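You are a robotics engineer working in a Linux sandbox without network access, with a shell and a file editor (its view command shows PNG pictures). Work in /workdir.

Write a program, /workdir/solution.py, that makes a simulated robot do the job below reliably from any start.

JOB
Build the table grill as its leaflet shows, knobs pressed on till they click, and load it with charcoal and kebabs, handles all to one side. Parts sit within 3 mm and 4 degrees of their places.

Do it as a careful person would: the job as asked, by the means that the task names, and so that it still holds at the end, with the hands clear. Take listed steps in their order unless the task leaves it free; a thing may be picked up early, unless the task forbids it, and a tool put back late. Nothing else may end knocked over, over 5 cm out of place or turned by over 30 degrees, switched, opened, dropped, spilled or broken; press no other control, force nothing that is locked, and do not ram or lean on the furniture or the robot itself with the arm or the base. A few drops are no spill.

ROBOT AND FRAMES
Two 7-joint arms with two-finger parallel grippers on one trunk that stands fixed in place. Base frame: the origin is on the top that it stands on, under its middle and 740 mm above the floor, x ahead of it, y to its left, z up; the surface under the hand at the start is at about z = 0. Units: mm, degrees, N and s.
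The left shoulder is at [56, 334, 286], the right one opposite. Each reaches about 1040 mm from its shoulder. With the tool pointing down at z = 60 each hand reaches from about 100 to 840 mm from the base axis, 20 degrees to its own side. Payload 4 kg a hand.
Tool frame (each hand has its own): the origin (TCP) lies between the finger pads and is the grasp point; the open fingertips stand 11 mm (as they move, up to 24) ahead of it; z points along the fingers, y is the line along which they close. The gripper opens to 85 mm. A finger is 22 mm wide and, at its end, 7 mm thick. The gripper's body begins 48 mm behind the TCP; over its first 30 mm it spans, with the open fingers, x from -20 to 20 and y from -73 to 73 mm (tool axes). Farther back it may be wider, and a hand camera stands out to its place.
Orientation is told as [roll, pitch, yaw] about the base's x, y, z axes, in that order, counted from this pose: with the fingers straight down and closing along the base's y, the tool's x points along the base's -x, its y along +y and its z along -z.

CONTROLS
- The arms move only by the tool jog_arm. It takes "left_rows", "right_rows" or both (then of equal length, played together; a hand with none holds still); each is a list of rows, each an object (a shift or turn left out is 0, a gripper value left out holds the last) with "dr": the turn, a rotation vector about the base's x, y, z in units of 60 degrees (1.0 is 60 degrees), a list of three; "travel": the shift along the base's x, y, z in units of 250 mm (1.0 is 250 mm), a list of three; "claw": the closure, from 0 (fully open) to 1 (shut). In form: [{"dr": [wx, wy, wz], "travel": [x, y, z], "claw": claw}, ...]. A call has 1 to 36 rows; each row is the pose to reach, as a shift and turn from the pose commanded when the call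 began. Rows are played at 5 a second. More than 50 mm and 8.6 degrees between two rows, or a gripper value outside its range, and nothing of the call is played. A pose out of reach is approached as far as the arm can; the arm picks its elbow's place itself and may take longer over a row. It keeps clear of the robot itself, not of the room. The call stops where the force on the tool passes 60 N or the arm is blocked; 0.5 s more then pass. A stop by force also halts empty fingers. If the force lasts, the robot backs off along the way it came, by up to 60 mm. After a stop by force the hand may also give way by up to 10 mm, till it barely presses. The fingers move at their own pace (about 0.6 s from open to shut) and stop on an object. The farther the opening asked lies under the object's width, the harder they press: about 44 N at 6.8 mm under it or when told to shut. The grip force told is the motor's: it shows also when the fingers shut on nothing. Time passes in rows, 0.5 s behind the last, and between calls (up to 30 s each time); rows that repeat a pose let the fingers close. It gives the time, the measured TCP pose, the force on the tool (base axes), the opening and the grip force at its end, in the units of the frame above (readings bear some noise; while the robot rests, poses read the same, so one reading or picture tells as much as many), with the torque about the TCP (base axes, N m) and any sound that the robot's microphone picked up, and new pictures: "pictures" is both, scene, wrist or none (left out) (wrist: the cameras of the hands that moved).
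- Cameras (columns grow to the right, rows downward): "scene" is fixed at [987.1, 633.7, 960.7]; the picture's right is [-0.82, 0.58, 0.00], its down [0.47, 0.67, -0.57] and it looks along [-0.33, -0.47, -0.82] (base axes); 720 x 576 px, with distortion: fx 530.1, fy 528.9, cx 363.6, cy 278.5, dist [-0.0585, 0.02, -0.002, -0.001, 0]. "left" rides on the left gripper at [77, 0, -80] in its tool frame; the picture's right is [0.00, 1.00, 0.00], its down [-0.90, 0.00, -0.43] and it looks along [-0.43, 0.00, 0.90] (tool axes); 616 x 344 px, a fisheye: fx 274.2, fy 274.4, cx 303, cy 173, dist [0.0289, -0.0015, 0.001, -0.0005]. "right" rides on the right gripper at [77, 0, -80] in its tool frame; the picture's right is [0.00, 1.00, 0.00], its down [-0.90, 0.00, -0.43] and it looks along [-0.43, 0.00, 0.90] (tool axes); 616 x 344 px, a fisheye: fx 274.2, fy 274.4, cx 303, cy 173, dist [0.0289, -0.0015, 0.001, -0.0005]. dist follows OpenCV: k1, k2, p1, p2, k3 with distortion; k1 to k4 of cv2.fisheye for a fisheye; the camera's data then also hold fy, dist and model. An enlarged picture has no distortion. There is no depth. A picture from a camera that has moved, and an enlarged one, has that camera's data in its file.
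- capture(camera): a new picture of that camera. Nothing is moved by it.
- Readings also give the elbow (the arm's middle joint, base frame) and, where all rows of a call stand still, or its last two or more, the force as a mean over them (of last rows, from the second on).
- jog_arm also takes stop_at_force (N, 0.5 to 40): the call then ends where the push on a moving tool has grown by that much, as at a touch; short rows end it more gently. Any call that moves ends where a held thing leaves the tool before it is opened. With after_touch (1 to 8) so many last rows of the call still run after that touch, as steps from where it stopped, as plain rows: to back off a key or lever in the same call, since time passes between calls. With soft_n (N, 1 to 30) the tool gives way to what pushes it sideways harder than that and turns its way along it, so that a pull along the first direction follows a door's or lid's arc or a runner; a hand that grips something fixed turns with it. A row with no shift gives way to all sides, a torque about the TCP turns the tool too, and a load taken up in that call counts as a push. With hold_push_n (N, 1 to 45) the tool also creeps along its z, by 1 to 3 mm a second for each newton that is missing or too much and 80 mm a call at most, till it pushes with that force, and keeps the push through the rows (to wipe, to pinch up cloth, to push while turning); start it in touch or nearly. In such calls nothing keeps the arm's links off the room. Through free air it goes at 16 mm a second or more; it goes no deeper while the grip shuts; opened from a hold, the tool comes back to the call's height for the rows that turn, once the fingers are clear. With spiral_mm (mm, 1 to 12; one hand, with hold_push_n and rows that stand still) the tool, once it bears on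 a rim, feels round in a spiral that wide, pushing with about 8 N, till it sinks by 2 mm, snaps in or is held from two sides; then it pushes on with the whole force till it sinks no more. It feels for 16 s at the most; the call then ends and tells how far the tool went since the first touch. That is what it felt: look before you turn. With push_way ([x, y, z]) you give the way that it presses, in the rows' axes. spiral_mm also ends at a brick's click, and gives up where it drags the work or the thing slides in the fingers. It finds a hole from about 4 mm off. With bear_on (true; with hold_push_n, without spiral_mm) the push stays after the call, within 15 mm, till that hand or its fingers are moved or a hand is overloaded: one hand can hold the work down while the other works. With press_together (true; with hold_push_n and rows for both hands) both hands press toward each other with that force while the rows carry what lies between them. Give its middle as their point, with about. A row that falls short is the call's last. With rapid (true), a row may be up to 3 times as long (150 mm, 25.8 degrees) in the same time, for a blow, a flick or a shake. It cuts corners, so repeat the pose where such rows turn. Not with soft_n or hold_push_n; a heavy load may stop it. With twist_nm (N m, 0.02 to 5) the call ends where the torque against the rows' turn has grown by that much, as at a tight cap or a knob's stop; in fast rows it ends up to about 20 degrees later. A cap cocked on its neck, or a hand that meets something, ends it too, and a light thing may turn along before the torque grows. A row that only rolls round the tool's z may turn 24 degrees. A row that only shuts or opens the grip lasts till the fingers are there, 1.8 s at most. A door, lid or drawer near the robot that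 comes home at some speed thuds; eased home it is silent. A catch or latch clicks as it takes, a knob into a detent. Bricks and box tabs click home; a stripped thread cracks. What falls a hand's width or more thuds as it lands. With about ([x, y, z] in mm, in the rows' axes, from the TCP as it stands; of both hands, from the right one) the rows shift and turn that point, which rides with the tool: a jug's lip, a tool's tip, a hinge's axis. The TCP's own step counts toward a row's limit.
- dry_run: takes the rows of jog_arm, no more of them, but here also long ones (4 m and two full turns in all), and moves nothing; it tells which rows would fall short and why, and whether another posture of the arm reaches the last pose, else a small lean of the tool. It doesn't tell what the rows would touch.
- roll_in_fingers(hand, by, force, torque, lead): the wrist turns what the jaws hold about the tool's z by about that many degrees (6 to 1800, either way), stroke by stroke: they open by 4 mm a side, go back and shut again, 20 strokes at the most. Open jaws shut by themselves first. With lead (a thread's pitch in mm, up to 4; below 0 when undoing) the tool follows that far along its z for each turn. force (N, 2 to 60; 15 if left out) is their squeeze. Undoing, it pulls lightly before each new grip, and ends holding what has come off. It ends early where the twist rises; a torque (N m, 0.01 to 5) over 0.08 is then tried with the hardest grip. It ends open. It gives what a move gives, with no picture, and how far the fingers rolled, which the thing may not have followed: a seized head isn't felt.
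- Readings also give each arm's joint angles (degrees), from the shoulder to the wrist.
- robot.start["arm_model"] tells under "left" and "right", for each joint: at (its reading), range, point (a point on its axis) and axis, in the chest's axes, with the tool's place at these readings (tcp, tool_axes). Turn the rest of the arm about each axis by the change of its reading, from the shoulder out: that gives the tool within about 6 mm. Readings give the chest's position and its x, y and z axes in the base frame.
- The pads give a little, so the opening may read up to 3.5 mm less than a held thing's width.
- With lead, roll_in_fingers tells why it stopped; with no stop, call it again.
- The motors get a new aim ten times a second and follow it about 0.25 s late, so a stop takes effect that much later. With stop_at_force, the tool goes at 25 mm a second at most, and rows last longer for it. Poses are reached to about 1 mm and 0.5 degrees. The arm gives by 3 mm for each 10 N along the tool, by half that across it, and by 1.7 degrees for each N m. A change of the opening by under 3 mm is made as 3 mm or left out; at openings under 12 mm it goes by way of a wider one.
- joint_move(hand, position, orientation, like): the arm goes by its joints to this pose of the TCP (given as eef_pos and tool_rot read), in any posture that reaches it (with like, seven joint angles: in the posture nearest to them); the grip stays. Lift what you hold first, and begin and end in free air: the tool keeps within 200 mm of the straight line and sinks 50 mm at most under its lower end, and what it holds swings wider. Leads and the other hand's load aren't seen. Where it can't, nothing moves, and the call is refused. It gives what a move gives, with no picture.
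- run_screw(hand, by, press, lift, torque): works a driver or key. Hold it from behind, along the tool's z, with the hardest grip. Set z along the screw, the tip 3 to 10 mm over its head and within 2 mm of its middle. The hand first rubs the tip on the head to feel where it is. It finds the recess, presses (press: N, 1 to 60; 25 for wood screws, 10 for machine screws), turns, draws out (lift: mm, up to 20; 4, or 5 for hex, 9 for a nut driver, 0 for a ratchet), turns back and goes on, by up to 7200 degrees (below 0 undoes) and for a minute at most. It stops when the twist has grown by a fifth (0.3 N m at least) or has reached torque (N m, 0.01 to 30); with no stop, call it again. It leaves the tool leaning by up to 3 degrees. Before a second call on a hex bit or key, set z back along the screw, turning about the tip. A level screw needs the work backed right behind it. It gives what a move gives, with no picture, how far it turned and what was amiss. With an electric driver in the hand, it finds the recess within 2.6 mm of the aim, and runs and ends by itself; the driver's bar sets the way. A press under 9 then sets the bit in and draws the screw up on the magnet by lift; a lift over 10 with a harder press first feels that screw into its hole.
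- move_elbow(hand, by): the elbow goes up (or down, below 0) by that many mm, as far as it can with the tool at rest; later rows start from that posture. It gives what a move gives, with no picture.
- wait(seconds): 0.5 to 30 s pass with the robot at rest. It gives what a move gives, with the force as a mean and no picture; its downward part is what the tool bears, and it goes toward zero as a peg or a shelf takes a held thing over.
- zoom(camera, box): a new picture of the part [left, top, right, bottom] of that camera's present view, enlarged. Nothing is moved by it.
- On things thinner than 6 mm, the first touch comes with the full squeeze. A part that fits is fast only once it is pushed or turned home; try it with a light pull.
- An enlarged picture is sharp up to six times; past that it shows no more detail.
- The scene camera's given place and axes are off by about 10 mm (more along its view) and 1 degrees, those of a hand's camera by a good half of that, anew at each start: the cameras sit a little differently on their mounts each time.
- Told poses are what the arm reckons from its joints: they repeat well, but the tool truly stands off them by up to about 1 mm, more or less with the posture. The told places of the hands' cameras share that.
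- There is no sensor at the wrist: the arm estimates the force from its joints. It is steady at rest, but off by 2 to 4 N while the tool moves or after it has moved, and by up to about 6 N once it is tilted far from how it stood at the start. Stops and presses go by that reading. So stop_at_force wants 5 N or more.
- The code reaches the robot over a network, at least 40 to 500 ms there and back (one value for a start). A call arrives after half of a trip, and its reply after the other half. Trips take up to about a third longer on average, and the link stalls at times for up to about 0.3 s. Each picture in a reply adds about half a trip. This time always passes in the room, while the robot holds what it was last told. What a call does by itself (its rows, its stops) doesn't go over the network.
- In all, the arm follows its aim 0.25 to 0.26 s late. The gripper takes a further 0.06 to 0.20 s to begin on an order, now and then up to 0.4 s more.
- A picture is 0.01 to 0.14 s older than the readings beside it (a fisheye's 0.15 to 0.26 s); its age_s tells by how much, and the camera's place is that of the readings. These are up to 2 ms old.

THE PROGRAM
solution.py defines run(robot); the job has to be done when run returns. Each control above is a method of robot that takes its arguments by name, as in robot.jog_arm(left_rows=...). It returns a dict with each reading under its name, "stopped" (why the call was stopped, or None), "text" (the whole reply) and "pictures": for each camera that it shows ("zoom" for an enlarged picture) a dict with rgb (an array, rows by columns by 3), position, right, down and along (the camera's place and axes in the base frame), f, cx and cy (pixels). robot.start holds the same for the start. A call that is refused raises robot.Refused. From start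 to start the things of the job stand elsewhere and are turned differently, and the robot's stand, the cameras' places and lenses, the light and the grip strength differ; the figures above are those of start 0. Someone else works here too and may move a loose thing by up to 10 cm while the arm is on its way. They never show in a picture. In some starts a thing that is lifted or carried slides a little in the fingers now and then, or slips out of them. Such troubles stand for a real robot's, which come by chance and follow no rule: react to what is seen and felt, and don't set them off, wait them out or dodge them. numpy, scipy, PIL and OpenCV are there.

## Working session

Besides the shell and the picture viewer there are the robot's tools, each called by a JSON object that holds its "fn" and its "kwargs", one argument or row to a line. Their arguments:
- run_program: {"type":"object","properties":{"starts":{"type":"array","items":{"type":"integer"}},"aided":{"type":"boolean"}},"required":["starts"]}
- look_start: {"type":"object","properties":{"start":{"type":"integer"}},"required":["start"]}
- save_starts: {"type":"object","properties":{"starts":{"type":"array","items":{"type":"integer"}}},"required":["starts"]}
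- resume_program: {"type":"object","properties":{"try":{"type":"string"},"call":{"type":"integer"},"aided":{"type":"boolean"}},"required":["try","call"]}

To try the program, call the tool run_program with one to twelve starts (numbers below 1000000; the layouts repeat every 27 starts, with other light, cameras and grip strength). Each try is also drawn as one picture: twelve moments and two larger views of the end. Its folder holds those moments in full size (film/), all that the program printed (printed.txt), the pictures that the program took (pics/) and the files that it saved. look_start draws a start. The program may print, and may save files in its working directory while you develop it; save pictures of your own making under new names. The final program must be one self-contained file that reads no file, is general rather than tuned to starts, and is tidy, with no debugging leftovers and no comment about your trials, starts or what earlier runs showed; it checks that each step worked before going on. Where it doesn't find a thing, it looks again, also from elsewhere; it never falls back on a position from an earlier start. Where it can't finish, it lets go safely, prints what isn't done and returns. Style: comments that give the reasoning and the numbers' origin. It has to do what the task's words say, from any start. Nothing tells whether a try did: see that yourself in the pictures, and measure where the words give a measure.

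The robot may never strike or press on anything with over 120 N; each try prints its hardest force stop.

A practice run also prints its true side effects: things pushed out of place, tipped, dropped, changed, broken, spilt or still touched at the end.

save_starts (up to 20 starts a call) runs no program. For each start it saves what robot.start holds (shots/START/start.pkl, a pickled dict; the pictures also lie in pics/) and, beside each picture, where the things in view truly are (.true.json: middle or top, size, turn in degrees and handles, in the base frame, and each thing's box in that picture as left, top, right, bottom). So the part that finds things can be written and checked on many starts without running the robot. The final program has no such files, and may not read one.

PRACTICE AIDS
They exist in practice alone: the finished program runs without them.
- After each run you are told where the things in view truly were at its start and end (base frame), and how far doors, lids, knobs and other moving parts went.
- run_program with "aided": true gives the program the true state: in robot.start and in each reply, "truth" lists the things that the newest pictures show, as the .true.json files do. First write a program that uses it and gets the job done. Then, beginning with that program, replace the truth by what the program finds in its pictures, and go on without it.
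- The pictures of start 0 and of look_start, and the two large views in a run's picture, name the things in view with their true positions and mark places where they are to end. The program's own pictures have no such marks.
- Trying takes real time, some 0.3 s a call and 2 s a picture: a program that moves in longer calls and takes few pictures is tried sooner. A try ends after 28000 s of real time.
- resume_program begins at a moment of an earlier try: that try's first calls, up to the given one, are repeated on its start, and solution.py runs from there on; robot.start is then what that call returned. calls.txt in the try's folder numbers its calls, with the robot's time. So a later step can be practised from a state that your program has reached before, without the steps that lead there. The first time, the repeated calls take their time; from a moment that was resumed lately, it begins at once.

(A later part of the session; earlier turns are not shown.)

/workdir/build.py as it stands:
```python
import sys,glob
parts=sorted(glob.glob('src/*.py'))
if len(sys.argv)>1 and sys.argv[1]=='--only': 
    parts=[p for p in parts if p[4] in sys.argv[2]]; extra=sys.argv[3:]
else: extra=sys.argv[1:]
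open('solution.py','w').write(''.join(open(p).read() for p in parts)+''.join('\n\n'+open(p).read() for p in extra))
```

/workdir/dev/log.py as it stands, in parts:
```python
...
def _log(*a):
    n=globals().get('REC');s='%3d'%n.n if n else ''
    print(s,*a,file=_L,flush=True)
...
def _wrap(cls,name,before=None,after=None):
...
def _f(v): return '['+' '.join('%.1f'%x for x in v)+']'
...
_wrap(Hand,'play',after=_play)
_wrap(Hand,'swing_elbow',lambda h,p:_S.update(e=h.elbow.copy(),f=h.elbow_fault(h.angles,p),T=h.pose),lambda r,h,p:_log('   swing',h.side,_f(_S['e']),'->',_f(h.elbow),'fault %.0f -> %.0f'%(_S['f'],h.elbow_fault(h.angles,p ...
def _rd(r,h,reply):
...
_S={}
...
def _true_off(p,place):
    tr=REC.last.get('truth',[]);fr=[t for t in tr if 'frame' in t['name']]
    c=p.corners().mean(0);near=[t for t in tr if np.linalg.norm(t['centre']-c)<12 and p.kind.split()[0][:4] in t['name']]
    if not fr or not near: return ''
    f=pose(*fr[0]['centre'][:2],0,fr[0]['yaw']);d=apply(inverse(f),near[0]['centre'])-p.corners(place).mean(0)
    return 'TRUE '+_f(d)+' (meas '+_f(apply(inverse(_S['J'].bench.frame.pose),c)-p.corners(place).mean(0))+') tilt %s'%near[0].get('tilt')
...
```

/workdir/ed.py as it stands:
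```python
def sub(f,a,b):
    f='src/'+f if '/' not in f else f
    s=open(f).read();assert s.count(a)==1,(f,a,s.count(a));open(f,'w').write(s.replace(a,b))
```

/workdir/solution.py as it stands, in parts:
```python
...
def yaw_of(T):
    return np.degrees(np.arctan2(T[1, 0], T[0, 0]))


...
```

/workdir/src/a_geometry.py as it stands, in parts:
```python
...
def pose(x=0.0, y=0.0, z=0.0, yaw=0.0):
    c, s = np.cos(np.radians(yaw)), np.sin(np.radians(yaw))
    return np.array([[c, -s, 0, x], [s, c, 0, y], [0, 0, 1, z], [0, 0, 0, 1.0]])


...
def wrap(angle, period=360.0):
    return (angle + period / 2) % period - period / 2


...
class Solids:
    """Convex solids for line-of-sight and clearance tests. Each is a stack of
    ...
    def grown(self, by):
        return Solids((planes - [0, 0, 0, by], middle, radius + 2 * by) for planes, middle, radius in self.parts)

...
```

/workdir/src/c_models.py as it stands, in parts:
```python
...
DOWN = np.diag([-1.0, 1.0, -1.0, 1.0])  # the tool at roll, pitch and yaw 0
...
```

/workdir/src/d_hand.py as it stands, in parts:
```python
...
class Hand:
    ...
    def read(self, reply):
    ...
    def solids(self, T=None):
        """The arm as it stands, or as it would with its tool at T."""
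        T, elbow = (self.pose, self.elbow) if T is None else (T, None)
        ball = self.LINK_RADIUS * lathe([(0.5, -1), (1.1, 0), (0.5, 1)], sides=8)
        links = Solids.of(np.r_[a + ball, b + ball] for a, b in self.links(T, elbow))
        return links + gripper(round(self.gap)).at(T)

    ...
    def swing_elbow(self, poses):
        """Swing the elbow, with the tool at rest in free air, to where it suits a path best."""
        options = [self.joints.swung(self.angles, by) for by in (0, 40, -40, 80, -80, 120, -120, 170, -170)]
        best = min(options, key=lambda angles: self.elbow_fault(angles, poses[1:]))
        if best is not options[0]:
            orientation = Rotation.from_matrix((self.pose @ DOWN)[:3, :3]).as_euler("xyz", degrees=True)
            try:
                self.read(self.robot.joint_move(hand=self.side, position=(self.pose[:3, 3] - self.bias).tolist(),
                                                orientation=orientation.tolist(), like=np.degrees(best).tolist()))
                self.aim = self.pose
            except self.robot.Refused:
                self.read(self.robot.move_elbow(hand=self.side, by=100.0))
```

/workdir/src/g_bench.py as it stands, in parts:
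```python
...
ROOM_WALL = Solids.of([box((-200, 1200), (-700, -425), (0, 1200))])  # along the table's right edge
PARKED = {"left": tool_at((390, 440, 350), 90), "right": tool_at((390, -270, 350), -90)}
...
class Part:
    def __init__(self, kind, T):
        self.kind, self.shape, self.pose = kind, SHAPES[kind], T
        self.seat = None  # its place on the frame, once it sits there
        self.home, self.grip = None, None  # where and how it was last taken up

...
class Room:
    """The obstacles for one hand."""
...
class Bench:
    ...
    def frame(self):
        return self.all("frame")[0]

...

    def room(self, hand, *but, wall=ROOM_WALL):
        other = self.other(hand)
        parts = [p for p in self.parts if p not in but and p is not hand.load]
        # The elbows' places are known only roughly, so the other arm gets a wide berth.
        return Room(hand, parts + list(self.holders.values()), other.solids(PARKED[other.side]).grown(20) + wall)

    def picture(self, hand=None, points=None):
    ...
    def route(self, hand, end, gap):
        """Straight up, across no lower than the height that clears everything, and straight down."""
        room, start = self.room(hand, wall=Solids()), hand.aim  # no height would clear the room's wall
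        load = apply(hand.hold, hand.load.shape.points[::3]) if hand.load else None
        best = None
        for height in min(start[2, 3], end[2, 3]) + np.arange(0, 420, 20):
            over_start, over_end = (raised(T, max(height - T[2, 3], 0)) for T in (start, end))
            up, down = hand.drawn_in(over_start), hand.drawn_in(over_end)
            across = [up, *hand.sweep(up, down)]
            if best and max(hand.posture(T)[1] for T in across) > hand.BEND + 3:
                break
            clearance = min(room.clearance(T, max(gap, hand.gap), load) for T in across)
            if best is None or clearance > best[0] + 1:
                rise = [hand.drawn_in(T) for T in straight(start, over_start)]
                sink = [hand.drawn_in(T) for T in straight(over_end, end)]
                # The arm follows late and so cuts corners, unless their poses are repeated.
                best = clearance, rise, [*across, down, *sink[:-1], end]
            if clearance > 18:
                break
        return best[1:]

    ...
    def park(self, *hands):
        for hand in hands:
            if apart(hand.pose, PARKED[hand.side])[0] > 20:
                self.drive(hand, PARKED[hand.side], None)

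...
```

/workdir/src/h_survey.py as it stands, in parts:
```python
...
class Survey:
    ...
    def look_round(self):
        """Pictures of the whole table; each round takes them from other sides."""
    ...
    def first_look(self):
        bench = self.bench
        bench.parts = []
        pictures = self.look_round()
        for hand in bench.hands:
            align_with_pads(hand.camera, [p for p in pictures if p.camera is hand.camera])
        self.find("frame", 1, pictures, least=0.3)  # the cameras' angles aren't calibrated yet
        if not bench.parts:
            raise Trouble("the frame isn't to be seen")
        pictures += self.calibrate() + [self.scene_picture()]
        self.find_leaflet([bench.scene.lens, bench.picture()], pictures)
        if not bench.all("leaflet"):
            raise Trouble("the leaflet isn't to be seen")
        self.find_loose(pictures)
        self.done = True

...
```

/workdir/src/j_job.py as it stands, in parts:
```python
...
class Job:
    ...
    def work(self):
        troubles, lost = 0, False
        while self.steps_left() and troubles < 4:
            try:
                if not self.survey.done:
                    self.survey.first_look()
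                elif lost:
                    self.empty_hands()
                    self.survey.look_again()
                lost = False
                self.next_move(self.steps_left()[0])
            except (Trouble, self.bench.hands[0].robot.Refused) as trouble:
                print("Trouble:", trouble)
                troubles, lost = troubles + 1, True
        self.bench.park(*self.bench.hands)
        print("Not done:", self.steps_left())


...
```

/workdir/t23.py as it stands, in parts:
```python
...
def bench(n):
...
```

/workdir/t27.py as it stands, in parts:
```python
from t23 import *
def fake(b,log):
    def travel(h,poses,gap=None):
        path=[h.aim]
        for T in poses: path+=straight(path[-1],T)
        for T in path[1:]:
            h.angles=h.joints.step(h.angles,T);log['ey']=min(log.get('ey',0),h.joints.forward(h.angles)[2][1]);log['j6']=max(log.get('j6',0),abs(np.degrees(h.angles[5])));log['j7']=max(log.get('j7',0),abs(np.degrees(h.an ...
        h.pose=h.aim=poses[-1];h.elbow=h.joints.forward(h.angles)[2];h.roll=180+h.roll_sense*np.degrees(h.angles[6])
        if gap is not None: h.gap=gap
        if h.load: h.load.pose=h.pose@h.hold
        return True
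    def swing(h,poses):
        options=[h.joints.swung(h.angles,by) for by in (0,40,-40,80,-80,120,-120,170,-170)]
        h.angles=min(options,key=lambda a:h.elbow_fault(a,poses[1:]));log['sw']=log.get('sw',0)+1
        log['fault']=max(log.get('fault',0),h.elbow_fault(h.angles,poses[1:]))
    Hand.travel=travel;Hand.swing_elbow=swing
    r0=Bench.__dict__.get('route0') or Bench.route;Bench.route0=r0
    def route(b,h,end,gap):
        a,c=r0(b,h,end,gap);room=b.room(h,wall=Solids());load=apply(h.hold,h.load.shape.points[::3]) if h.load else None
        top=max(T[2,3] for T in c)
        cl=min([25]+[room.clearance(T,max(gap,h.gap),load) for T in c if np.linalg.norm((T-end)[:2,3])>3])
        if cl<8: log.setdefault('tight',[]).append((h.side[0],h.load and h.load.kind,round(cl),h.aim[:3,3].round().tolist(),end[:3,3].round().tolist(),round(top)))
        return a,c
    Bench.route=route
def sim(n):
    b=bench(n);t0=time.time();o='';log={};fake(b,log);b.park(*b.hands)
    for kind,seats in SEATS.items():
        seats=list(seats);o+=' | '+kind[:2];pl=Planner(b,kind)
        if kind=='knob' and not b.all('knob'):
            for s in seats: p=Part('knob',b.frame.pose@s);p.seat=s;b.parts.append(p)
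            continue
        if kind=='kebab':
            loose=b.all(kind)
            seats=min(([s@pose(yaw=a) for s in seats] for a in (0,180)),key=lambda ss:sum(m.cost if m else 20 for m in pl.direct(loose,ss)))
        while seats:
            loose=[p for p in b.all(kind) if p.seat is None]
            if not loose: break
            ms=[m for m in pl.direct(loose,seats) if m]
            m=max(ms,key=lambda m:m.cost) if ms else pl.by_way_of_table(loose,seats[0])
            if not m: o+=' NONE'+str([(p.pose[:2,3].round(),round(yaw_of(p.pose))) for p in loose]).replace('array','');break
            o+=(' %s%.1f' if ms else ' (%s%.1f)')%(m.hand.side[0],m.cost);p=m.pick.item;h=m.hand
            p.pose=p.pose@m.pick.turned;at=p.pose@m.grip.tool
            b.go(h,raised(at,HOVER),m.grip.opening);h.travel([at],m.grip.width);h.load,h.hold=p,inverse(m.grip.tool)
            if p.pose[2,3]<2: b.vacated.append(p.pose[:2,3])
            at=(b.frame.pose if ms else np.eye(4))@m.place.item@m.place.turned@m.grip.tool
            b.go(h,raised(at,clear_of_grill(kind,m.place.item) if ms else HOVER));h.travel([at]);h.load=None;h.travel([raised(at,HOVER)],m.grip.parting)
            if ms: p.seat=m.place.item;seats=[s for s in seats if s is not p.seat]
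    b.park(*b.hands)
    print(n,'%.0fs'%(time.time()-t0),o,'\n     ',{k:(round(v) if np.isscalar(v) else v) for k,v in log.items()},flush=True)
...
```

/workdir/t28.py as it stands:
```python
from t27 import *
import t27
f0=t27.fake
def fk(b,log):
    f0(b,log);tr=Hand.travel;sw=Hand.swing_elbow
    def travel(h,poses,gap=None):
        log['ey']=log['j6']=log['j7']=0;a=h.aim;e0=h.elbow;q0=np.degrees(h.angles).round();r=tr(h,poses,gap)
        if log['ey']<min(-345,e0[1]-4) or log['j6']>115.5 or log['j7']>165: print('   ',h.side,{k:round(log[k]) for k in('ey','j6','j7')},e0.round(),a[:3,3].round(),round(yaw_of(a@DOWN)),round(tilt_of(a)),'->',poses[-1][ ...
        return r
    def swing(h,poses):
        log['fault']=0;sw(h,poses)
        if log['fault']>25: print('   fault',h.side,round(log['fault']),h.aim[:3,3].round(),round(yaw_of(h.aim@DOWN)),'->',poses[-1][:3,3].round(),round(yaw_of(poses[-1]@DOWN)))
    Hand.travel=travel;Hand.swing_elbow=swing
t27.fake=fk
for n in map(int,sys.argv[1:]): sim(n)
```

```bash
cd /workdir && python - <<'E'
from ed import sub
sub('d_hand.py','''        if best is not options[0]:
            orientation = Rotation.from_matrix((self.pose @ DOWN)[:3, :3]).as_euler("xyz", degrees=True)
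            try:
                self.read(self.robot.joint_move(hand=self.side, position=(self.pose[:3, 3] - self.bias).tolist(),
                                                orientation=orientation.tolist(), like=np.degrees(best).tolist()))
                self.aim = self.pose
            except self.robot.Refused:
                self.read(self.robot.move_elbow(hand=self.side, by=100.0))
''','''        if best is not options[0]:
            self.take_posture(best)

    def unwind_shoulder(self):
        """The shoulder can hold the elbow in two ways. With its second joint tipped backward, the
        first has too little play; with the elbow high, changing over hardly moves the tool."""
        if self.angles[1] < 0 and abs(self.angles[0]) > np.pi / 2:
            self.raise_elbow()
            self.take_posture(wrap(self.angles * [1, -1, 1, 1, 1, 1, 1] + [np.pi, 0, np.pi, 0, 0, 0, 0], 2 * np.pi))

    def raise_elbow(self):
        self.read(self.robot.move_elbow(hand=self.side, by=100.0))

    def take_posture(self, angles):
        orientation = Rotation.from_matrix((self.pose @ DOWN)[:3, :3]).as_euler("xyz", degrees=True)
        try:
            self.read(self.robot.joint_move(hand=self.side, position=(self.pose[:3, 3] - self.bias).tolist(),
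                                            orientation=orientation.tolist(), like=np.degrees(angles).tolist()))
            self.aim = self.pose
        except self.robot.Refused:
            self.raise_elbow()
''')
sub('h_survey.py','''        bench.parts = []
        pictures = self.look_round()
''','''        bench.parts = []
        for hand in bench.hands:
            hand.unwind_shoulder()
        pictures = self.look_round()
''')
sub('./t27.py',"fake(b,log);b.park(*b.hands)","fake(b,log)\n    for h in b.hands:\n        if h.angles[1]<0: h.angles=wrap(h.angles*[1,-1,1,1,1,1,1]+[np.pi,0,np.pi,0,0,0,0],2*np.pi)\n    b.park(*b.hands)")
E
(python t28.py 4 5 > /tmp/a.txt 2>&1 & python t28.py 8 12 > /tmp/b.txt 2>&1; wait); cat /tmp/a.txt /tmp/b.txt | cut -c1-250
```

```text
4 46s  | pa r1.6 | gr l1.1 | lo r1.2 r0.3 | sh r1.8 r0.3 | kn | br l3.1 l2.4 (l3.0) l1.5 (l3.3) l1.5 (l3.4) l1.5 | ke l1.8 l1.8 l1.2 l1.4 
      {'ey': 0, 'j6': 83, 'j7': 97, 'z': 353, 'fault': 0, 'sw': 5}
5 27s  | pa r1.6 | gr l1.2 | lo r1.4 r0.4 | sh l1.4 r0.7 | kn | br l2.1 r2.8 l3.1 (l3.2) l1.7 (l4.7) l1.5 | ke l1.8 l1.8 l1.2 l1.2 
      {'ey': 0, 'j6': 82, 'j7': 105, 'z': 483, 'fault': 0, 'sw': 4, 'tight': [('l', None, -8, [390.0, 440.0, 350.0], [527.0, -210.0, 163.0], 483)]}
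8 38s  | pa r1.6 | gr l1.1 | lo l0.8 r0.7 | sh l0.9 l0.5 | kn l1.3 l1.3 r1.4 r1.5 | br l2.3 l2.1 l2.6 r2.6 (l4.0) l1.5 | ke l2.2 l2.0 l1.4 l1.4 
      {'ey': 0, 'j6': 82, 'j7': 107, 'z': 350, 'fault': 0, 'sw': 3}
12 18s  | pa r1.7 | gr l1.2 | lo l1.1 r0.8 | sh r1.8 r0.3 | kn | br r2.3 l2.4 l1.6 r4.6 (l4.5) l1.6 | ke l1.8 l1.8 l1.2 l1.4 
      {'ey': 0, 'j6': 86, 'j7': 83, 'z': 469, 'fault': 0, 'sw': 2, 'tight': [('l', None, -13, [516.0, 102.0, 129.0], [514.0, -207.0, 163.0], 469), ('l', 'long wall', 6, [514.0, -207.0, 103.0], [628.0, 105.0, 225.0], 225)]}
```

```bash
cd /workdir && python - <<'E'
from ed import sub
sub('g_bench.py','''    def room(self, hand, *but, wall=ROOM_WALL):
        other = self.other(hand)
        parts = [p for p in self.parts if p not in but and p is not hand.load]
        # The elbows' places are known only roughly, so the other arm gets a wide berth.
        return Room(hand, parts + list(self.holders.values()), other.solids(PARKED[other.side]).grown(20) + wall)
''','''    def room(self, hand, *but, berth=55, wall=ROOM_WALL):
        """The elbows' places are known only roughly, so the other arm gets a wide berth."""
        other = self.other(hand)
        parts = [p for p in self.parts if p not in but and p is not hand.load]
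        return Room(hand, parts + list(self.holders.values()), other.solids(PARKED[other.side]).grown(berth) + wall)
''')
sub('g_bench.py','self.room(hand, wall=Solids())','self.room(hand, berth=15, wall=Solids())')
sub('./t27.py',"b.room(h,wall=Solids())","b.room(h,berth=15,wall=Solids())")
E
(python t28.py $(seq 0 13) > /tmp/a.txt 2>&1 & python t28.py $(seq 14 26) > /tmp/b.txt 2>&1; wait); cat /tmp/a.txt /tmp/b.txt | grep -v "^      {.*'sw': [0-9]*}$" | cut -c1-250
```

```text
0 29s  | pa r1.6 | gr l1.1 | lo r1.3 r0.3 | sh r1.3 r0.3 | kn | br r3.0 l3.0 l2.2 (l3.1) l1.5 (l3.5) l1.5 | ke l2.2 l2.3 l1.4 l1.7 
1 26s  | pa r1.6 | gr l1.1 | lo r1.5 r0.4 | sh r1.5 r0.3 | kn | br l2.2 l2.1 r3.3 (r3.6) r1.8 (l4.0) l1.5 | ke l2.2 l2.2 l1.4 l1.4 
2 22s  | pa r2.5 | gr l1.1 | lo r1.3 r0.3 | sh r1.0 r0.3 | kn | br r2.0 l2.1 l1.7 l2.2 (l3.5) l1.6 | ke l2.2 l2.2 l1.4 l1.5 
3 38s  | pa r1.7 | gr l1.2 | lo r1.0 r0.4 | sh r1.4 r0.3 | kn l1.4 l1.0 l1.1 r1.5 | br l1.9 l1.8 r3.1 l3.6 l4.0 | ke l1.9 l2.0 l1.4 l1.4 
4 49s  | pa r1.6 | gr l1.1 | lo r1.2 r0.3 | sh r1.8 r0.3 | kn | br l3.1 l2.4 (l3.0) l1.5 (l3.3) l1.5 (l3.4) l1.5 | ke l1.8 l1.8 l1.2 l1.4 
   fault right 26 [ 390. -270.  350.] -90 -> [727. -74.  94.] 84
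5 28s  | pa r1.6 | gr l1.2 | lo r1.4 r0.4 | sh r1.7 r0.3 | kn | br l2.1 r2.8 l3.1 (l3.2) l1.7 (l4.7) l1.5 | ke l1.8 l1.8 l1.2 l1.2 
6 26s  | pa r3.6 | gr l1.1 | lo r1.3 r0.4 | sh r1.4 r0.3 | kn | br r2.6 r2.4 l2.6 (l3.3) l1.5 (l3.4) l1.5 | ke l2.3 l2.3 l1.5 l1.7 
   fault right 28 [ 390. -270.  350.] -90 -> [ 544. -256.  163.] 84
7 70s  | pa r1.7 | gr l1.2 | lo r1.3 r0.3 | sh r1.3 r0.3 | kn l1.4 l1.4 r1.8 l3.3 | br l2.1 (l3.5) l1.6 (l3.5) l1.7 (l3.7) l1.8 (r6.6) l2.0 | ke l2.2 l2.3 l1.2 l1.7 
8 41s  | pa r1.6 | gr l1.1 | lo r1.8 r0.3 | sh l1.0 r0.7 | kn l1.7 l1.3 r1.4 r1.5 | br l2.3 l2.1 l2.6 r2.6 (l4.0) l1.5 | ke l2.2 l2.0 l1.4 l1.4 
9 20s  | pa r1.7 | gr l1.1 | lo r2.1 r0.3 | sh r2.3 r0.3 | kn | br l2.2 l2.8 l3.8 r3.9 (l4.0) l1.5 | ke l2.2 l2.2 l1.4 l1.4 
10 23s  | pa r1.6 | gr l1.2 | lo r1.1 r0.3 | sh r1.1 r0.3 | kn | br r2.5 l2.7 l1.9 l5.3 (l3.7) l1.9 | ke l1.9 l2.0 l1.2 l1.4 
   fault right 103 [ 390. -270.  350.] -90 -> [ 511. -243.  163.] 93
11 34s  | pa r3.3 | gr l1.2 | lo r1.4 r0.4 | sh r1.9 r0.3 | kn | br r2.2 l2.2 l3.0 (l3.6) l1.5 (l3.6) l1.6 | ke l1.8 l1.9 l1.2 l1.4 
12 21s  | pa r1.7 | gr l1.2 | lo l1.2 r0.7 | sh r1.8 r0.3 | kn | br r2.3 l2.4 l1.6 r4.6 (l4.5) l1.6 | ke l1.8 l1.8 l1.2 l1.4 
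13 61s  | pa r1.6 | gr l1.1 | lo r1.3 r0.4 | sh r1.0 r0.3 | kn r1.3 r1.2 l1.4 l1.4 | br l2.3 l2.9 r5.1 (r3.9) r1.8 (l4.2) l1.6 | ke l1.7 l1.7 l1.3 l1.4 
   fault right 92 [ 390. -270.  350.] -90 -> [ 542. -238.  163.] 104
14 43s  | pa r1.6 | gr l1.1 | lo r1.2 r0.3 | sh r1.4 r0.3 | kn | br l3.3 r4.7 (l4.1) l1.5 (l3.4) l1.5 (l3.7) l1.5 | ke l2.2 l2.3 l1.4 l1.6 
15 31s  | pa r1.6 | gr l1.1 | lo r1.3 r0.4 | sh r1.4 r0.3 | kn l1.4 l1.3 l1.4 r5.0 | br l2.0 l1.8 r2.2 l3.3 l4.3 | ke l2.2 l2.3 l1.4 l1.7 
16 31s  | pa r1.6 | gr l1.1 | lo r1.2 r0.4 | sh r1.3 r0.3 | kn | br l2.0 l4.8 (l3.2) l1.5 (l3.6) l1.5 (l3.8) l1.5 | ke l2.3 l2.4 l1.5 l1.7 
17 39s  | pa r2.8 | gr l1.2 | lo r1.3 r0.3 | sh r1.5 r0.3 | kn | br l2.1 l3.2 (l3.6) l1.6 (l3.9) l1.5 (l4.1) l1.5 | ke l2.0 l2.1 l1.2 l1.4 
18 15s  | pa r1.6 | gr l1.1 | lo r1.3 r0.4 | sh r1.4 r0.3 | kn | br l2.1 l2.0 l2.2 r4.0 l4.3 | ke l2.2 l2.3 l1.4 l1.6 
19 52s  | pa r2.4 | gr l1.1 | lo r0.8 r0.3 | sh r1.4 r0.3 | kn r1.2 r0.9 r1.2 r1.3 | br r1.6 l1.9 l3.0 l3.1 (l3.1) l1.5 | ke l2.0 l2.1 l1.2 l1.5 
20 24s  | pa r3.1 | gr l1.2 | lo r1.3 r0.4 | sh r1.4 r0.3 | kn | br r2.1 r2.6 l3.1 l3.0 (l4.1) l1.7 | ke l1.8 l2.0 l1.2 l1.4 
21 19s  | pa r1.6 | gr l1.2 | lo r1.1 r0.3 | sh r0.9 r0.3 | kn | br l2.2 l2.4 r2.7 l4.2 (l3.4) l1.7 | ke l2.0 l1.9 l1.4 l1.4 
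22 46s  | pa r1.8 | gr l1.2 | lo r2.4 r0.4 | sh r2.0 r0.3 | kn l1.4 l1.3 r1.5 l2.7 | br l1.8 l1.9 l3.9 (l3.7) l1.7 (l4.9) l1.6 | ke l3.9 l3.5 l1.8 l2.2 
23 49s  | pa r1.6 | gr l1.1 | lo r1.0 r0.3 | sh r1.5 r0.3 | kn l1.3 l0.9 l1.4 l2.1 | br r3.2 l3.0 r3.3 (l3.7) l1.5 (l4.1) l1.5 | ke l2.3 l2.1 l1.4 l1.6 
24 93s  | pa r2.6 | gr l1.1 | lo r0.9 r0.3 | sh r1.1 r0.3 | kn r1.3 r1.1 l1.3 l1.1 | br l1.5 l1.6 r2.0 (r3.2) r1.5 (r3.8) r1.5 | ke l2.1 l1.8 l1.2 l1.4 
25 24s  | pa r4.8 | gr l1.1 | lo l1.2 r0.7 | sh r1.3 r0.3 | kn | br l2.1 l2.0 l2.8 r4.0 (l4.0) l1.5 | ke l2.2 l2.2 l1.4 l1.4 
26 49s  | pa r1.7 | gr l1.1 | lo r1.0 r0.4 | sh r0.9 r0.3 | kn r1.3 r1.0 r0.9 r1.3 | br l2.5 l1.5 r2.9 r4.0 (l3.9) l2.1 | ke l1.8 l1.9 l1.2 l1.5 
```

```bash
cd /workdir && python - <<'E'
from ed import sub
sub('j_job.py','troubles < 4','troubles < 6')
sub('g_bench.py','''        self.seat = None  # its place on the frame, once it sits there
''','''        self.seat, self.place = None, None  # once it sits on the frame: its seat, and that turned as it is
''')
sub('./dev/log.py',"f=pose(*fr[0]['centre'][:2],0,fr[0]['yaw']);","f=pose(*fr[0]['centre'][:2],0,fr[0]['yaw']+180*(abs(wrap(fr[0]['yaw']-yaw_of(_S['J'].bench.frame.pose)))>90));")
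sub('./dev/log.py',"_wrap(Hand,'swing_elbow'","_wrap(Hand,'take_posture',after=lambda r,h,a:_log('   posture',_f(np.degrees(a)),'->',_f(np.degrees(h.angles))))\n_wrap(Hand,'swing_elbow'")
E
python build.py dev/log.py dev/trace.py && python -c "import ast;ast.parse(open('solution.py').read())"
```

```text
(no output)
```

{"fn": "run_program", "kwargs": {
  "starts": [4,5,6,7,8,9,10,11],
  "aided": true
}}

```text
start 4: the program ran to its end; ended at 810 s after 376 calls; force stops 0; side effects: none; picture: runs/017_start4/film.png
truly, at the start (base frame, mm): black grill frame middle [551.0, 76.0, 60.0], turned 84.0 degrees; steel ash pan middle [760.0, -193.0, 10.0], turned 97.0 degrees; iron coal grate middle [464.0, 415.0, 13.0], turned 85.0 degrees; long grill wall middle [547.0, -265.0, 55.0], turned 125.0 degrees; short grill wall middle [616.0, -218.0, 55.0], turned 125.0 degrees; long grill wall middle [513.0, -289.0, 55.0], turned 125.0 degrees; short grill wall middle [582.0, -242.0, 55.0], turned 125.0 degrees; charcoal briquette middle [808.0, -8.0, 14.0], turned 130.0 degrees; charcoal briquette middle [713.0, -13.0, 14.0], turned -72.0 degrees; charcoal briquette middle [776.0, 57.0, 14.0], turned 95.0 degrees; charcoal briquette middle [690.0, 145.0, 14.0], turned 84.0 degrees; charcoal briquette middle [759.0, 204.0, 14.0], turned 97.0 degrees; seekh kebab middle [671.0, 283.0, 16.0], turned 88.0 degrees; seekh kebab middle [673.0, 339.0, 16.0], turned 88.0 degrees; seekh kebab middle [675.0, 395.0, 16.0], turned 88.0 degrees; seekh kebab middle [677.0, 451.0, 16.0], turned 88.0 degrees
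truly, at the end (base frame, mm): black grill frame middle [551.0, 76.0, 60.0], turned 84.0 degrees; steel ash pan middle [551.0, 77.0, 28.0], turned 84.0 degrees; iron coal grate middle [552.0, 77.0, 45.0], turned 84.0 degrees; long grill wall middle [487.0, 82.0, 63.0], turned -96.0 degrees; short grill wall middle [538.0, -48.0, 63.0], turned 174.0 degrees; long grill wall middle [616.0, 69.0, 63.0], turned 84.0 degrees; short grill wall middle [563.0, 201.0, 63.0], turned 174.0 degrees; charcoal briquette middle [547.0, 34.0, 56.0], turned 84.0 degrees; charcoal briquette middle [551.0, 75.0, 56.0], turned 84.0 degrees; charcoal briquette middle [544.0, -8.0, 56.0], turned -95.0 degrees; charcoal briquette middle [555.0, 117.0, 56.0], turned 84.0 degrees; charcoal briquette middle [559.0, 159.0, 56.0], turned -96.0 degrees; seekh kebab middle [569.0, 49.0, 98.0], turned 84.0 degrees; seekh kebab middle [563.0, -1.0, 98.0], turned 84.0 degrees; seekh kebab middle [578.0, 149.0, 98.0], turned 84.0 degrees; seekh kebab middle [573.0, 99.0, 98.0], turned 84.0 degrees
Not done: []
real 1168 s, cpu 142 s, 376 calls

start 5: the program ran to its end; ended at 712 s after 362 calls; force stops 0; side effects: none; picture: runs/017_start5/film.png
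truly, at the start (base frame, mm): black grill frame middle [550.0, 94.0, 60.0], turned 90.0 degrees; steel ash pan middle [751.0, -252.0, 10.0], turned 81.0 degrees; iron coal grate middle [382.0, 427.0, 13.0], turned -85.0 degrees; long grill wall middle [443.0, -219.0, 55.0], turned 93.0 degrees; short grill wall middle [527.0, -215.0, 55.0], turned 93.0 degrees; long grill wall middle [401.0, -222.0, 55.0], turned 93.0 degrees; short grill wall middle [485.0, -217.0, 55.0], turned 93.0 degrees; charcoal briquette middle [679.0, 12.0, 14.0], turned -105.0 degrees; charcoal briquette middle [727.0, -71.0, 14.0], turned 84.0 degrees; charcoal briquette middle [776.0, 28.0, 14.0], turned 111.0 degrees; charcoal briquette middle [774.0, 129.0, 14.0], turned 112.0 degrees; charcoal briquette middle [731.0, 221.0, 14.0], turned 120.0 degrees; seekh kebab middle [671.0, 326.0, 16.0], turned 102.0 degrees; seekh kebab middle [659.0, 380.0, 16.0], turned 102.0 degrees; seekh kebab middle [647.0, 435.0, 16.0], turned 102.0 degrees; seekh kebab middle [635.0, 490.0, 16.0], turned 102.0 degrees
truly, at the end (base frame, mm): black grill frame middle [550.0, 94.0, 60.0], turned 90.0 degrees; steel ash pan middle [551.0, 94.0, 28.0], turned 90.0 degrees; iron coal grate middle [550.0, 94.0, 45.0], turned 90.0 degrees; long grill wall middle [485.0, 94.0, 63.0], turned -89.0 degrees; short grill wall middle [550.0, -31.0, 63.0], turned -179.0 degrees; long grill wall middle [615.0, 95.0, 63.0], turned 90.0 degrees; short grill wall middle [549.0, 219.0, 63.0], turned 0.0 degrees; charcoal briquette middle [549.0, 178.0, 56.0], turned 90.0 degrees; charcoal briquette middle [551.0, 94.0, 56.0], turned 90.0 degrees; charcoal briquette middle [550.0, 136.0, 56.0], turned 91.0 degrees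; charcoal briquette middle [551.0, 11.0, 56.0], turned 91.0 degrees; charcoal briquette middle [550.0, 52.0, 56.0], turned 90.0 degrees; seekh kebab middle [570.0, 119.0, 98.0], turned 90.0 degrees; seekh kebab middle [570.0, 20.0, 98.0], turned 90.0 degrees; seekh kebab middle [569.0, 169.0, 98.0], turned 90.0 degrees; seekh kebab middle [570.0, 70.0, 98.0], turned 90.0 degrees
Not done: []
real 1026 s, cpu 97 s, 362 calls

start 6: the program ran to its end; ended at 896 s after 430 calls; force stops 0; side effects: none; picture: runs/017_start6/film.png
truly, at the start (base frame, mm): black grill frame middle [550.0, 80.0, 60.0], turned 90.0 degrees; steel ash pan middle [720.0, -277.0, 10.0], turned -88.0 degrees; iron coal grate middle [458.0, 439.0, 13.0], turned 88.0 degrees; long grill wall middle [536.0, -256.0, 55.0], turned 82.0 degrees; short grill wall middle [619.0, -267.0, 55.0], turned 82.0 degrees; long grill wall middle [494.0, -250.0, 55.0], turned 82.0 degrees; short grill wall middle [577.0, -261.0, 55.0], turned 82.0 degrees; charcoal briquette middle [827.0, 9.0, 14.0], turned -171.0 degrees; charcoal briquette middle [775.0, 169.0, 14.0], turned 130.0 degrees; charcoal briquette middle [680.0, 65.0, 14.0], turned 105.0 degrees; charcoal briquette middle [771.0, -77.0, 14.0], turned -21.0 degrees; charcoal briquette middle [700.0, -17.0, 14.0], turned 14.0 degrees; seekh kebab middle [714.0, 277.0, 16.0], turned 89.0 degrees; seekh kebab middle [714.0, 333.0, 16.0], turned 89.0 degrees; seekh kebab middle [715.0, 389.0, 16.0], turned 89.0 degrees; seekh kebab middle [716.0, 445.0, 16.0], turned 89.0 degrees
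truly, at the end (base frame, mm): black grill frame middle [549.0, 79.0, 60.0], turned 91.0 degrees; steel ash pan middle [549.0, 80.0, 28.0], turned 91.0 degrees; iron coal grate middle [549.0, 80.0, 45.0], turned -89.0 degrees; long grill wall middle [614.0, 81.0, 63.0], turned 91.0 degrees; short grill wall middle [550.0, -45.0, 63.0], turned -179.0 degrees; long grill wall middle [484.0, 78.0, 63.0], turned -89.0 degrees; short grill wall middle [547.0, 204.0, 63.0], turned -179.0 degrees; charcoal briquette middle [548.0, 80.0, 56.0], turned 91.0 degrees; charcoal briquette middle [549.0, 37.0, 56.0], turned 90.0 degrees; charcoal briquette middle [549.0, -5.0, 56.0], turned -89.0 degrees; charcoal briquette middle [548.0, 163.0, 56.0], turned 90.0 degrees; charcoal briquette middle [548.0, 122.0, 56.0], turned 91.0 degrees; seekh kebab middle [570.0, 55.0, 98.0], turned 90.0 degrees; seekh kebab middle [569.0, 5.0, 98.0], turned 90.0 degrees; seekh kebab middle [568.0, 155.0, 98.0], turned 90.0 degrees; seekh kebab middle [568.0, 104.0, 98.0], turned 90.0 degrees
Trouble: a knob doesn't go into its place
Not done: []
real 1313 s, cpu 116 s, 430 calls

start 7: the program ran to its end; ended at 778 s after 390 calls; force stops 0; side effects: sigri seekh broken; sigri seekh broken; sigri seekh broken; sigri seekh broken; picture: runs/017_start7/film.png
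truly, at the start (base frame, mm): black grill frame middle [554.0, 63.0, 60.0], turned 90.0 degrees; steel ash pan middle [752.0, -245.0, 10.0], turned 104.0 degrees; iron coal grate middle [403.0, 387.0, 13.0], turned 11.0 degrees; long grill wall middle [547.0, -252.0, 55.0], turned 84.0 degrees; short grill wall middle [630.0, -261.0, 55.0], turned 84.0 degrees; long grill wall middle [505.0, -248.0, 55.0], turned 84.0 degrees; short grill wall middle [589.0, -257.0, 55.0], turned 84.0 degrees; charcoal briquette middle [679.0, -11.0, 14.0], turned -120.0 degrees; charcoal briquette middle [776.0, 5.0, 14.0], turned 108.0 degrees; charcoal briquette middle [800.0, 103.0, 14.0], turned 76.0 degrees; charcoal briquette middle [684.0, 87.0, 14.0], turned -109.0 degrees; charcoal briquette middle [734.0, 160.0, 14.0], turned 97.0 degrees; seekh kebab middle [691.0, 328.0, 16.0], turned 84.0 degrees; seekh kebab middle [697.0, 384.0, 16.0], turned 84.0 degrees; seekh kebab middle [702.0, 440.0, 16.0], turned 84.0 degrees; seekh kebab middle [708.0, 495.0, 16.0], turned 84.0 degrees
truly, at the end (base frame, mm): black grill frame middle [554.0, 63.0, 60.0], turned 90.0 degrees; steel ash pan middle [554.0, 63.0, 28.0], turned 90.0 degrees; iron coal grate middle [554.0, 63.0, 45.0], turned 90.0 degrees; long grill wall middle [489.0, 63.0, 63.0], turned -90.0 degrees; short grill wall middle [553.0, -62.0, 63.0], turned 179.0 degrees; long grill wall middle [619.0, 63.0, 63.0], turned 90.0 degrees; short grill wall middle [554.0, 188.0, 63.0], turned 180.0 degrees; charcoal briquette middle [554.0, 105.0, 56.0], turned 90.0 degrees; charcoal briquette middle [554.0, 22.0, 56.0], turned 90.0 degrees; charcoal briquette middle [554.0, 148.0, 56.0], turned -90.0 degrees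; charcoal briquette middle [554.0, 63.0, 56.0], turned 90.0 degrees; charcoal briquette middle [554.0, -20.0, 56.0], turned 89.0 degrees; seekh kebab middle [573.0, 39.0, 98.0], turned 89.0 degrees; seekh kebab middle [574.0, -12.0, 98.0], turned 89.0 degrees; seekh kebab middle [574.0, 138.0, 98.0], turned 89.0 degrees; seekh kebab middle [575.0, 87.0, 98.0], turned 90.0 degrees
Not done: []
real 1170 s, cpu 122 s, 390 calls

start 8: the program ran to its end; ended at 752 s after 314 calls; force stops 0; side effects: sigri knob on the floor; picture: runs/017_start8/film.png
truly, at the start (base frame, mm): black grill frame middle [565.0, 109.0, 60.0], turned 90.0 degrees; steel ash pan middle [698.0, -279.0, 10.0], turned 90.0 degrees; iron coal grate middle [467.0, 427.0, 13.0], turned -100.0 degrees; long grill wall middle [498.0, -158.0, 55.0], turned 107.0 degrees; short grill wall middle [578.0, -134.0, 55.0], turned 107.0 degrees; long grill wall middle [458.0, -170.0, 55.0], turned 107.0 degrees; short grill wall middle [538.0, -146.0, 55.0], turned 107.0 degrees; charcoal briquette middle [737.0, -60.0, 14.0], turned 41.0 degrees; charcoal briquette middle [719.0, 16.0, 14.0], turned 100.0 degrees; charcoal briquette middle [711.0, 142.0, 14.0], turned 83.0 degrees; charcoal briquette middle [798.0, 118.0, 14.0], turned 68.0 degrees; charcoal briquette middle [738.0, 228.0, 14.0], turned 97.0 degrees; seekh kebab middle [704.0, 335.0, 16.0], turned 100.0 degrees; seekh kebab middle [695.0, 390.0, 16.0], turned 100.0 degrees; seekh kebab middle [686.0, 445.0, 16.0], turned 100.0 degrees; seekh kebab middle [676.0, 500.0, 16.0], turned 100.0 degrees
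truly, at the end (base frame, mm): black grill frame middle [565.0, 109.0, 60.0], turned 90.0 degrees; steel ash pan middle [565.0, 109.0, 28.0], turned 90.0 degrees; iron coal grate middle [565.0, 109.0, 45.0], turned 90.0 degrees; long grill wall middle [500.0, 109.0, 63.0], turned -90.0 degrees; short grill wall middle [565.0, 234.0, 63.0], turned 180.0 degrees; long grill wall middle [630.0, 109.0, 63.0], turned 90.0 degrees; short grill wall middle [565.0, -16.0, 63.0], turned 180.0 degrees; charcoal briquette middle [737.0, -60.0, 14.0], turned 41.0 degrees; charcoal briquette middle [719.0, 16.0, 14.0], turned 100.0 degrees; charcoal briquette middle [711.0, 142.0, 14.0], turned 83.0 degrees; charcoal briquette middle [798.0, 118.0, 14.0], turned 68.0 degrees; charcoal briquette middle [738.0, 228.0, 14.0], turned 97.0 degrees; seekh kebab middle [704.0, 335.0, 16.0], turned 100.0 degrees; seekh kebab middle [695.0, 390.0, 16.0], turned 100.0 degrees; seekh kebab middle [686.0, 445.0, 16.0], turned 100.0 degrees; seekh kebab middle [676.0, 500.0, 16.0], turned 100.0 degrees
Trouble: a grate isn't where it was
Trouble: the left arm was stopped: stopped in row 4 (left hand): the held thing left the tool; the commanded pose is now the measured one
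Trouble: the right arm was stopped: stopped in row 7 (right hand): the held thing left the tool; the commanded pose is now the measured one
Trouble: a knob isn't to be seen
Trouble: a knob isn't to be seen
Trouble: a knob isn't to be seen
Not done: ['knob', 'briquette', 'kebab']
real 941 s, cpu 112 s, 314 calls

start 9: the program ran to its end; ended at 661 s after 358 calls; force stops 0; side effects: none; picture: runs/017_start9/film.png
truly, at the start (base frame, mm): black grill frame middle [582.0, 99.0, 60.0], turned 89.0 degrees; steel ash pan middle [754.0, -233.0, 10.0], turned -73.0 degrees; iron coal grate middle [476.0, 382.0, 13.0], turned 89.0 degrees; long grill wall middle [545.0, -255.0, 55.0], turned 81.0 degrees; short grill wall middle [628.0, -268.0, 55.0], turned 81.0 degrees; long grill wall middle [503.0, -249.0, 55.0], turned 81.0 degrees; short grill wall middle [586.0, -262.0, 55.0], turned 81.0 degrees; charcoal briquette middle [736.0, -36.0, 14.0], turned 85.0 degrees; charcoal briquette middle [579.0, -93.0, 14.0], turned -88.0 degrees; charcoal briquette middle [752.0, 86.0, 14.0], turned 108.0 degrees; charcoal briquette middle [756.0, 151.0, 14.0], turned 88.0 degrees; charcoal briquette middle [798.0, 212.0, 14.0], turned 70.0 degrees; seekh kebab middle [712.0, 303.0, 16.0], turned 97.0 degrees; seekh kebab middle [705.0, 358.0, 16.0], turned 97.0 degrees; seekh kebab middle [697.0, 414.0, 16.0], turned 97.0 degrees; seekh kebab middle [690.0, 469.0, 16.0], turned 97.0 degrees
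truly, at the end (base frame, mm): black grill frame middle [582.0, 99.0, 60.0], turned 89.0 degrees; steel ash pan middle [582.0, 98.0, 28.0], turned -91.0 degrees; iron coal grate middle [582.0, 98.0, 45.0], turned -91.0 degrees; long grill wall middle [517.0, 100.0, 63.0], turned -91.0 degrees; short grill wall middle [584.0, 224.0, 63.0], turned 179.0 degrees; long grill wall middle [647.0, 98.0, 63.0], turned -91.0 degrees; short grill wall middle [579.0, -26.0, 63.0], turned 179.0 degrees; charcoal briquette middle [584.0, 183.0, 56.0], turned 89.0 degrees; charcoal briquette middle [581.0, 16.0, 56.0], turned 89.0 degrees; charcoal briquette middle [583.0, 99.0, 56.0], turned 89.0 degrees; charcoal briquette middle [582.0, 58.0, 56.0], turned 89.0 degrees; charcoal briquette middle [581.0, 142.0, 56.0], turned -91.0 degrees; seekh kebab middle [602.0, 123.0, 98.0], turned 89.0 degrees; seekh kebab middle [603.0, 174.0, 98.0], turned 89.0 degrees; seekh kebab middle [600.0, 24.0, 98.0], turned 89.0 degrees; seekh kebab middle [601.0, 73.0, 98.0], turned 89.0 degrees
Not done: []
real 949 s, cpu 97 s, 358 calls

start 10: the program ran to its end; ended at 745 s after 369 calls; force stops 0; side effects: none; picture: runs/017_start10/film.png
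truly, at the start (base frame, mm): black grill frame middle [536.0, 64.0, 60.0], turned 89.0 degrees; steel ash pan middle [744.0, -276.0, 10.0], turned 80.0 degrees; iron coal grate middle [360.0, 440.0, 13.0], turned 62.0 degrees; long grill wall middle [509.0, -212.0, 55.0], turned 102.0 degrees; short grill wall middle [591.0, -195.0, 55.0], turned 102.0 degrees; long grill wall middle [468.0, -221.0, 55.0], turned 102.0 degrees; short grill wall middle [550.0, -204.0, 55.0], turned 102.0 degrees; charcoal briquette middle [748.0, -39.0, 14.0], turned -161.0 degrees; charcoal briquette middle [672.0, -57.0, 14.0], turned 77.0 degrees; charcoal briquette middle [665.0, 105.0, 14.0], turned 106.0 degrees; charcoal briquette middle [670.0, 183.0, 14.0], turned 54.0 degrees; charcoal briquette middle [753.0, 190.0, 14.0], turned 120.0 degrees; seekh kebab middle [680.0, 340.0, 16.0], turned 90.0 degrees; seekh kebab middle [680.0, 396.0, 16.0], turned 90.0 degrees; seekh kebab middle [679.0, 452.0, 16.0], turned 90.0 degrees; seekh kebab middle [679.0, 508.0, 16.0], turned 90.0 degrees
truly, at the end (base frame, mm): black grill frame middle [536.0, 64.0, 60.0], turned 89.0 degrees; steel ash pan middle [536.0, 63.0, 28.0], turned 89.0 degrees; iron coal grate middle [536.0, 64.0, 45.0], turned -91.0 degrees; long grill wall middle [601.0, 64.0, 63.0], turned 89.0 degrees; short grill wall middle [537.0, 189.0, 63.0], turned -1.0 degrees; long grill wall middle [471.0, 65.0, 63.0], turned -91.0 degrees; short grill wall middle [535.0, -61.0, 63.0], turned 179.0 degrees; charcoal briquette middle [537.0, 106.0, 56.0], turned -91.0 degrees; charcoal briquette middle [536.0, 64.0, 56.0], turned 89.0 degrees; charcoal briquette middle [536.0, 148.0, 56.0], turned -91.0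 degrees; charcoal briquette middle [534.0, -20.0, 56.0], turned 89.0 degrees; charcoal briquette middle [536.0, 23.0, 56.0], turned 90.0 degrees; seekh kebab middle [557.0, 139.0, 98.0], turned 89.0 degrees; seekh kebab middle [555.0, -11.0, 98.0], turned 89.0 degrees; seekh kebab middle [556.0, 89.0, 98.0], turned 89.0 degrees; seekh kebab middle [556.0, 39.0, 98.0], turned 89.0 degrees
Not done: []
real 1089 s, cpu 103 s, 369 calls

start 11: the program ran to its end; ended at 774 s after 369 calls; force stops 0; side effects: sigri seekh broken; sigri seekh broken; picture: runs/017_start11/film.png
truly, at the start (base frame, mm): black grill frame middle [554.0, 97.0, 60.0], turned 87.0 degrees; steel ash pan middle [750.0, -291.0, 10.0], turned 90.0 degrees; iron coal grate middle [481.0, 385.0, 13.0], turned 94.0 degrees; long grill wall middle [553.0, -235.0, 55.0], turned 93.0 degrees; short grill wall middle [637.0, -230.0, 55.0], turned 93.0 degrees; long grill wall middle [511.0, -238.0, 55.0], turned 93.0 degrees; short grill wall middle [595.0, -233.0, 55.0], turned 93.0 degrees; charcoal briquette middle [688.0, -98.0, 14.0], turned -131.0 degrees; charcoal briquette middle [769.0, -24.0, 14.0], turned 78.0 degrees; charcoal briquette middle [779.0, 47.0, 14.0], turned 85.0 degrees; charcoal briquette middle [753.0, 122.0, 14.0], turned 98.0 degrees; charcoal briquette middle [743.0, 207.0, 14.0], turned 173.0 degrees; seekh kebab middle [676.0, 302.0, 16.0], turned 89.0 degrees; seekh kebab middle [676.0, 358.0, 16.0], turned 89.0 degrees; seekh kebab middle [677.0, 414.0, 16.0], turned 89.0 degrees; seekh kebab middle [678.0, 470.0, 16.0], turned 89.0 degrees
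truly, at the end (base frame, mm): black grill frame middle [554.0, 97.0, 60.0], turned 87.0 degrees; steel ash pan middle [554.0, 97.0, 28.0], turned 87.0 degrees; iron coal grate middle [555.0, 97.0, 45.0], turned 87.0 degrees; long grill wall middle [619.0, 94.0, 63.0], turned 87.0 degrees; short grill wall middle [548.0, -27.0, 63.0], turned 177.0 degrees; long grill wall middle [490.0, 101.0, 63.0], turned -93.0 degrees; short grill wall middle [561.0, 223.0, 63.0], turned 177.0 degrees; charcoal briquette middle [559.0, 181.0, 56.0], turned -93.0 degrees; charcoal briquette middle [556.0, 139.0, 56.0], turned 87.0 degrees; charcoal briquette middle [550.0, 13.0, 56.0], turned -93.0 degrees; charcoal briquette middle [554.0, 97.0, 56.0], turned 87.0 degrees; charcoal briquette middle [553.0, 56.0, 56.0], turned 86.0 degrees; seekh kebab middle [573.0, 72.0, 98.0], turned 86.0 degrees; seekh kebab middle [577.0, 172.0, 98.0], turned 87.0 degrees; seekh kebab middle [569.0, 22.0, 98.0], turned 86.0 degrees; seekh kebab middle [576.0, 121.0, 98.0], turned 87.0 degrees
Not done: []
real 1101 s, cpu 111 s, 369 calls
```

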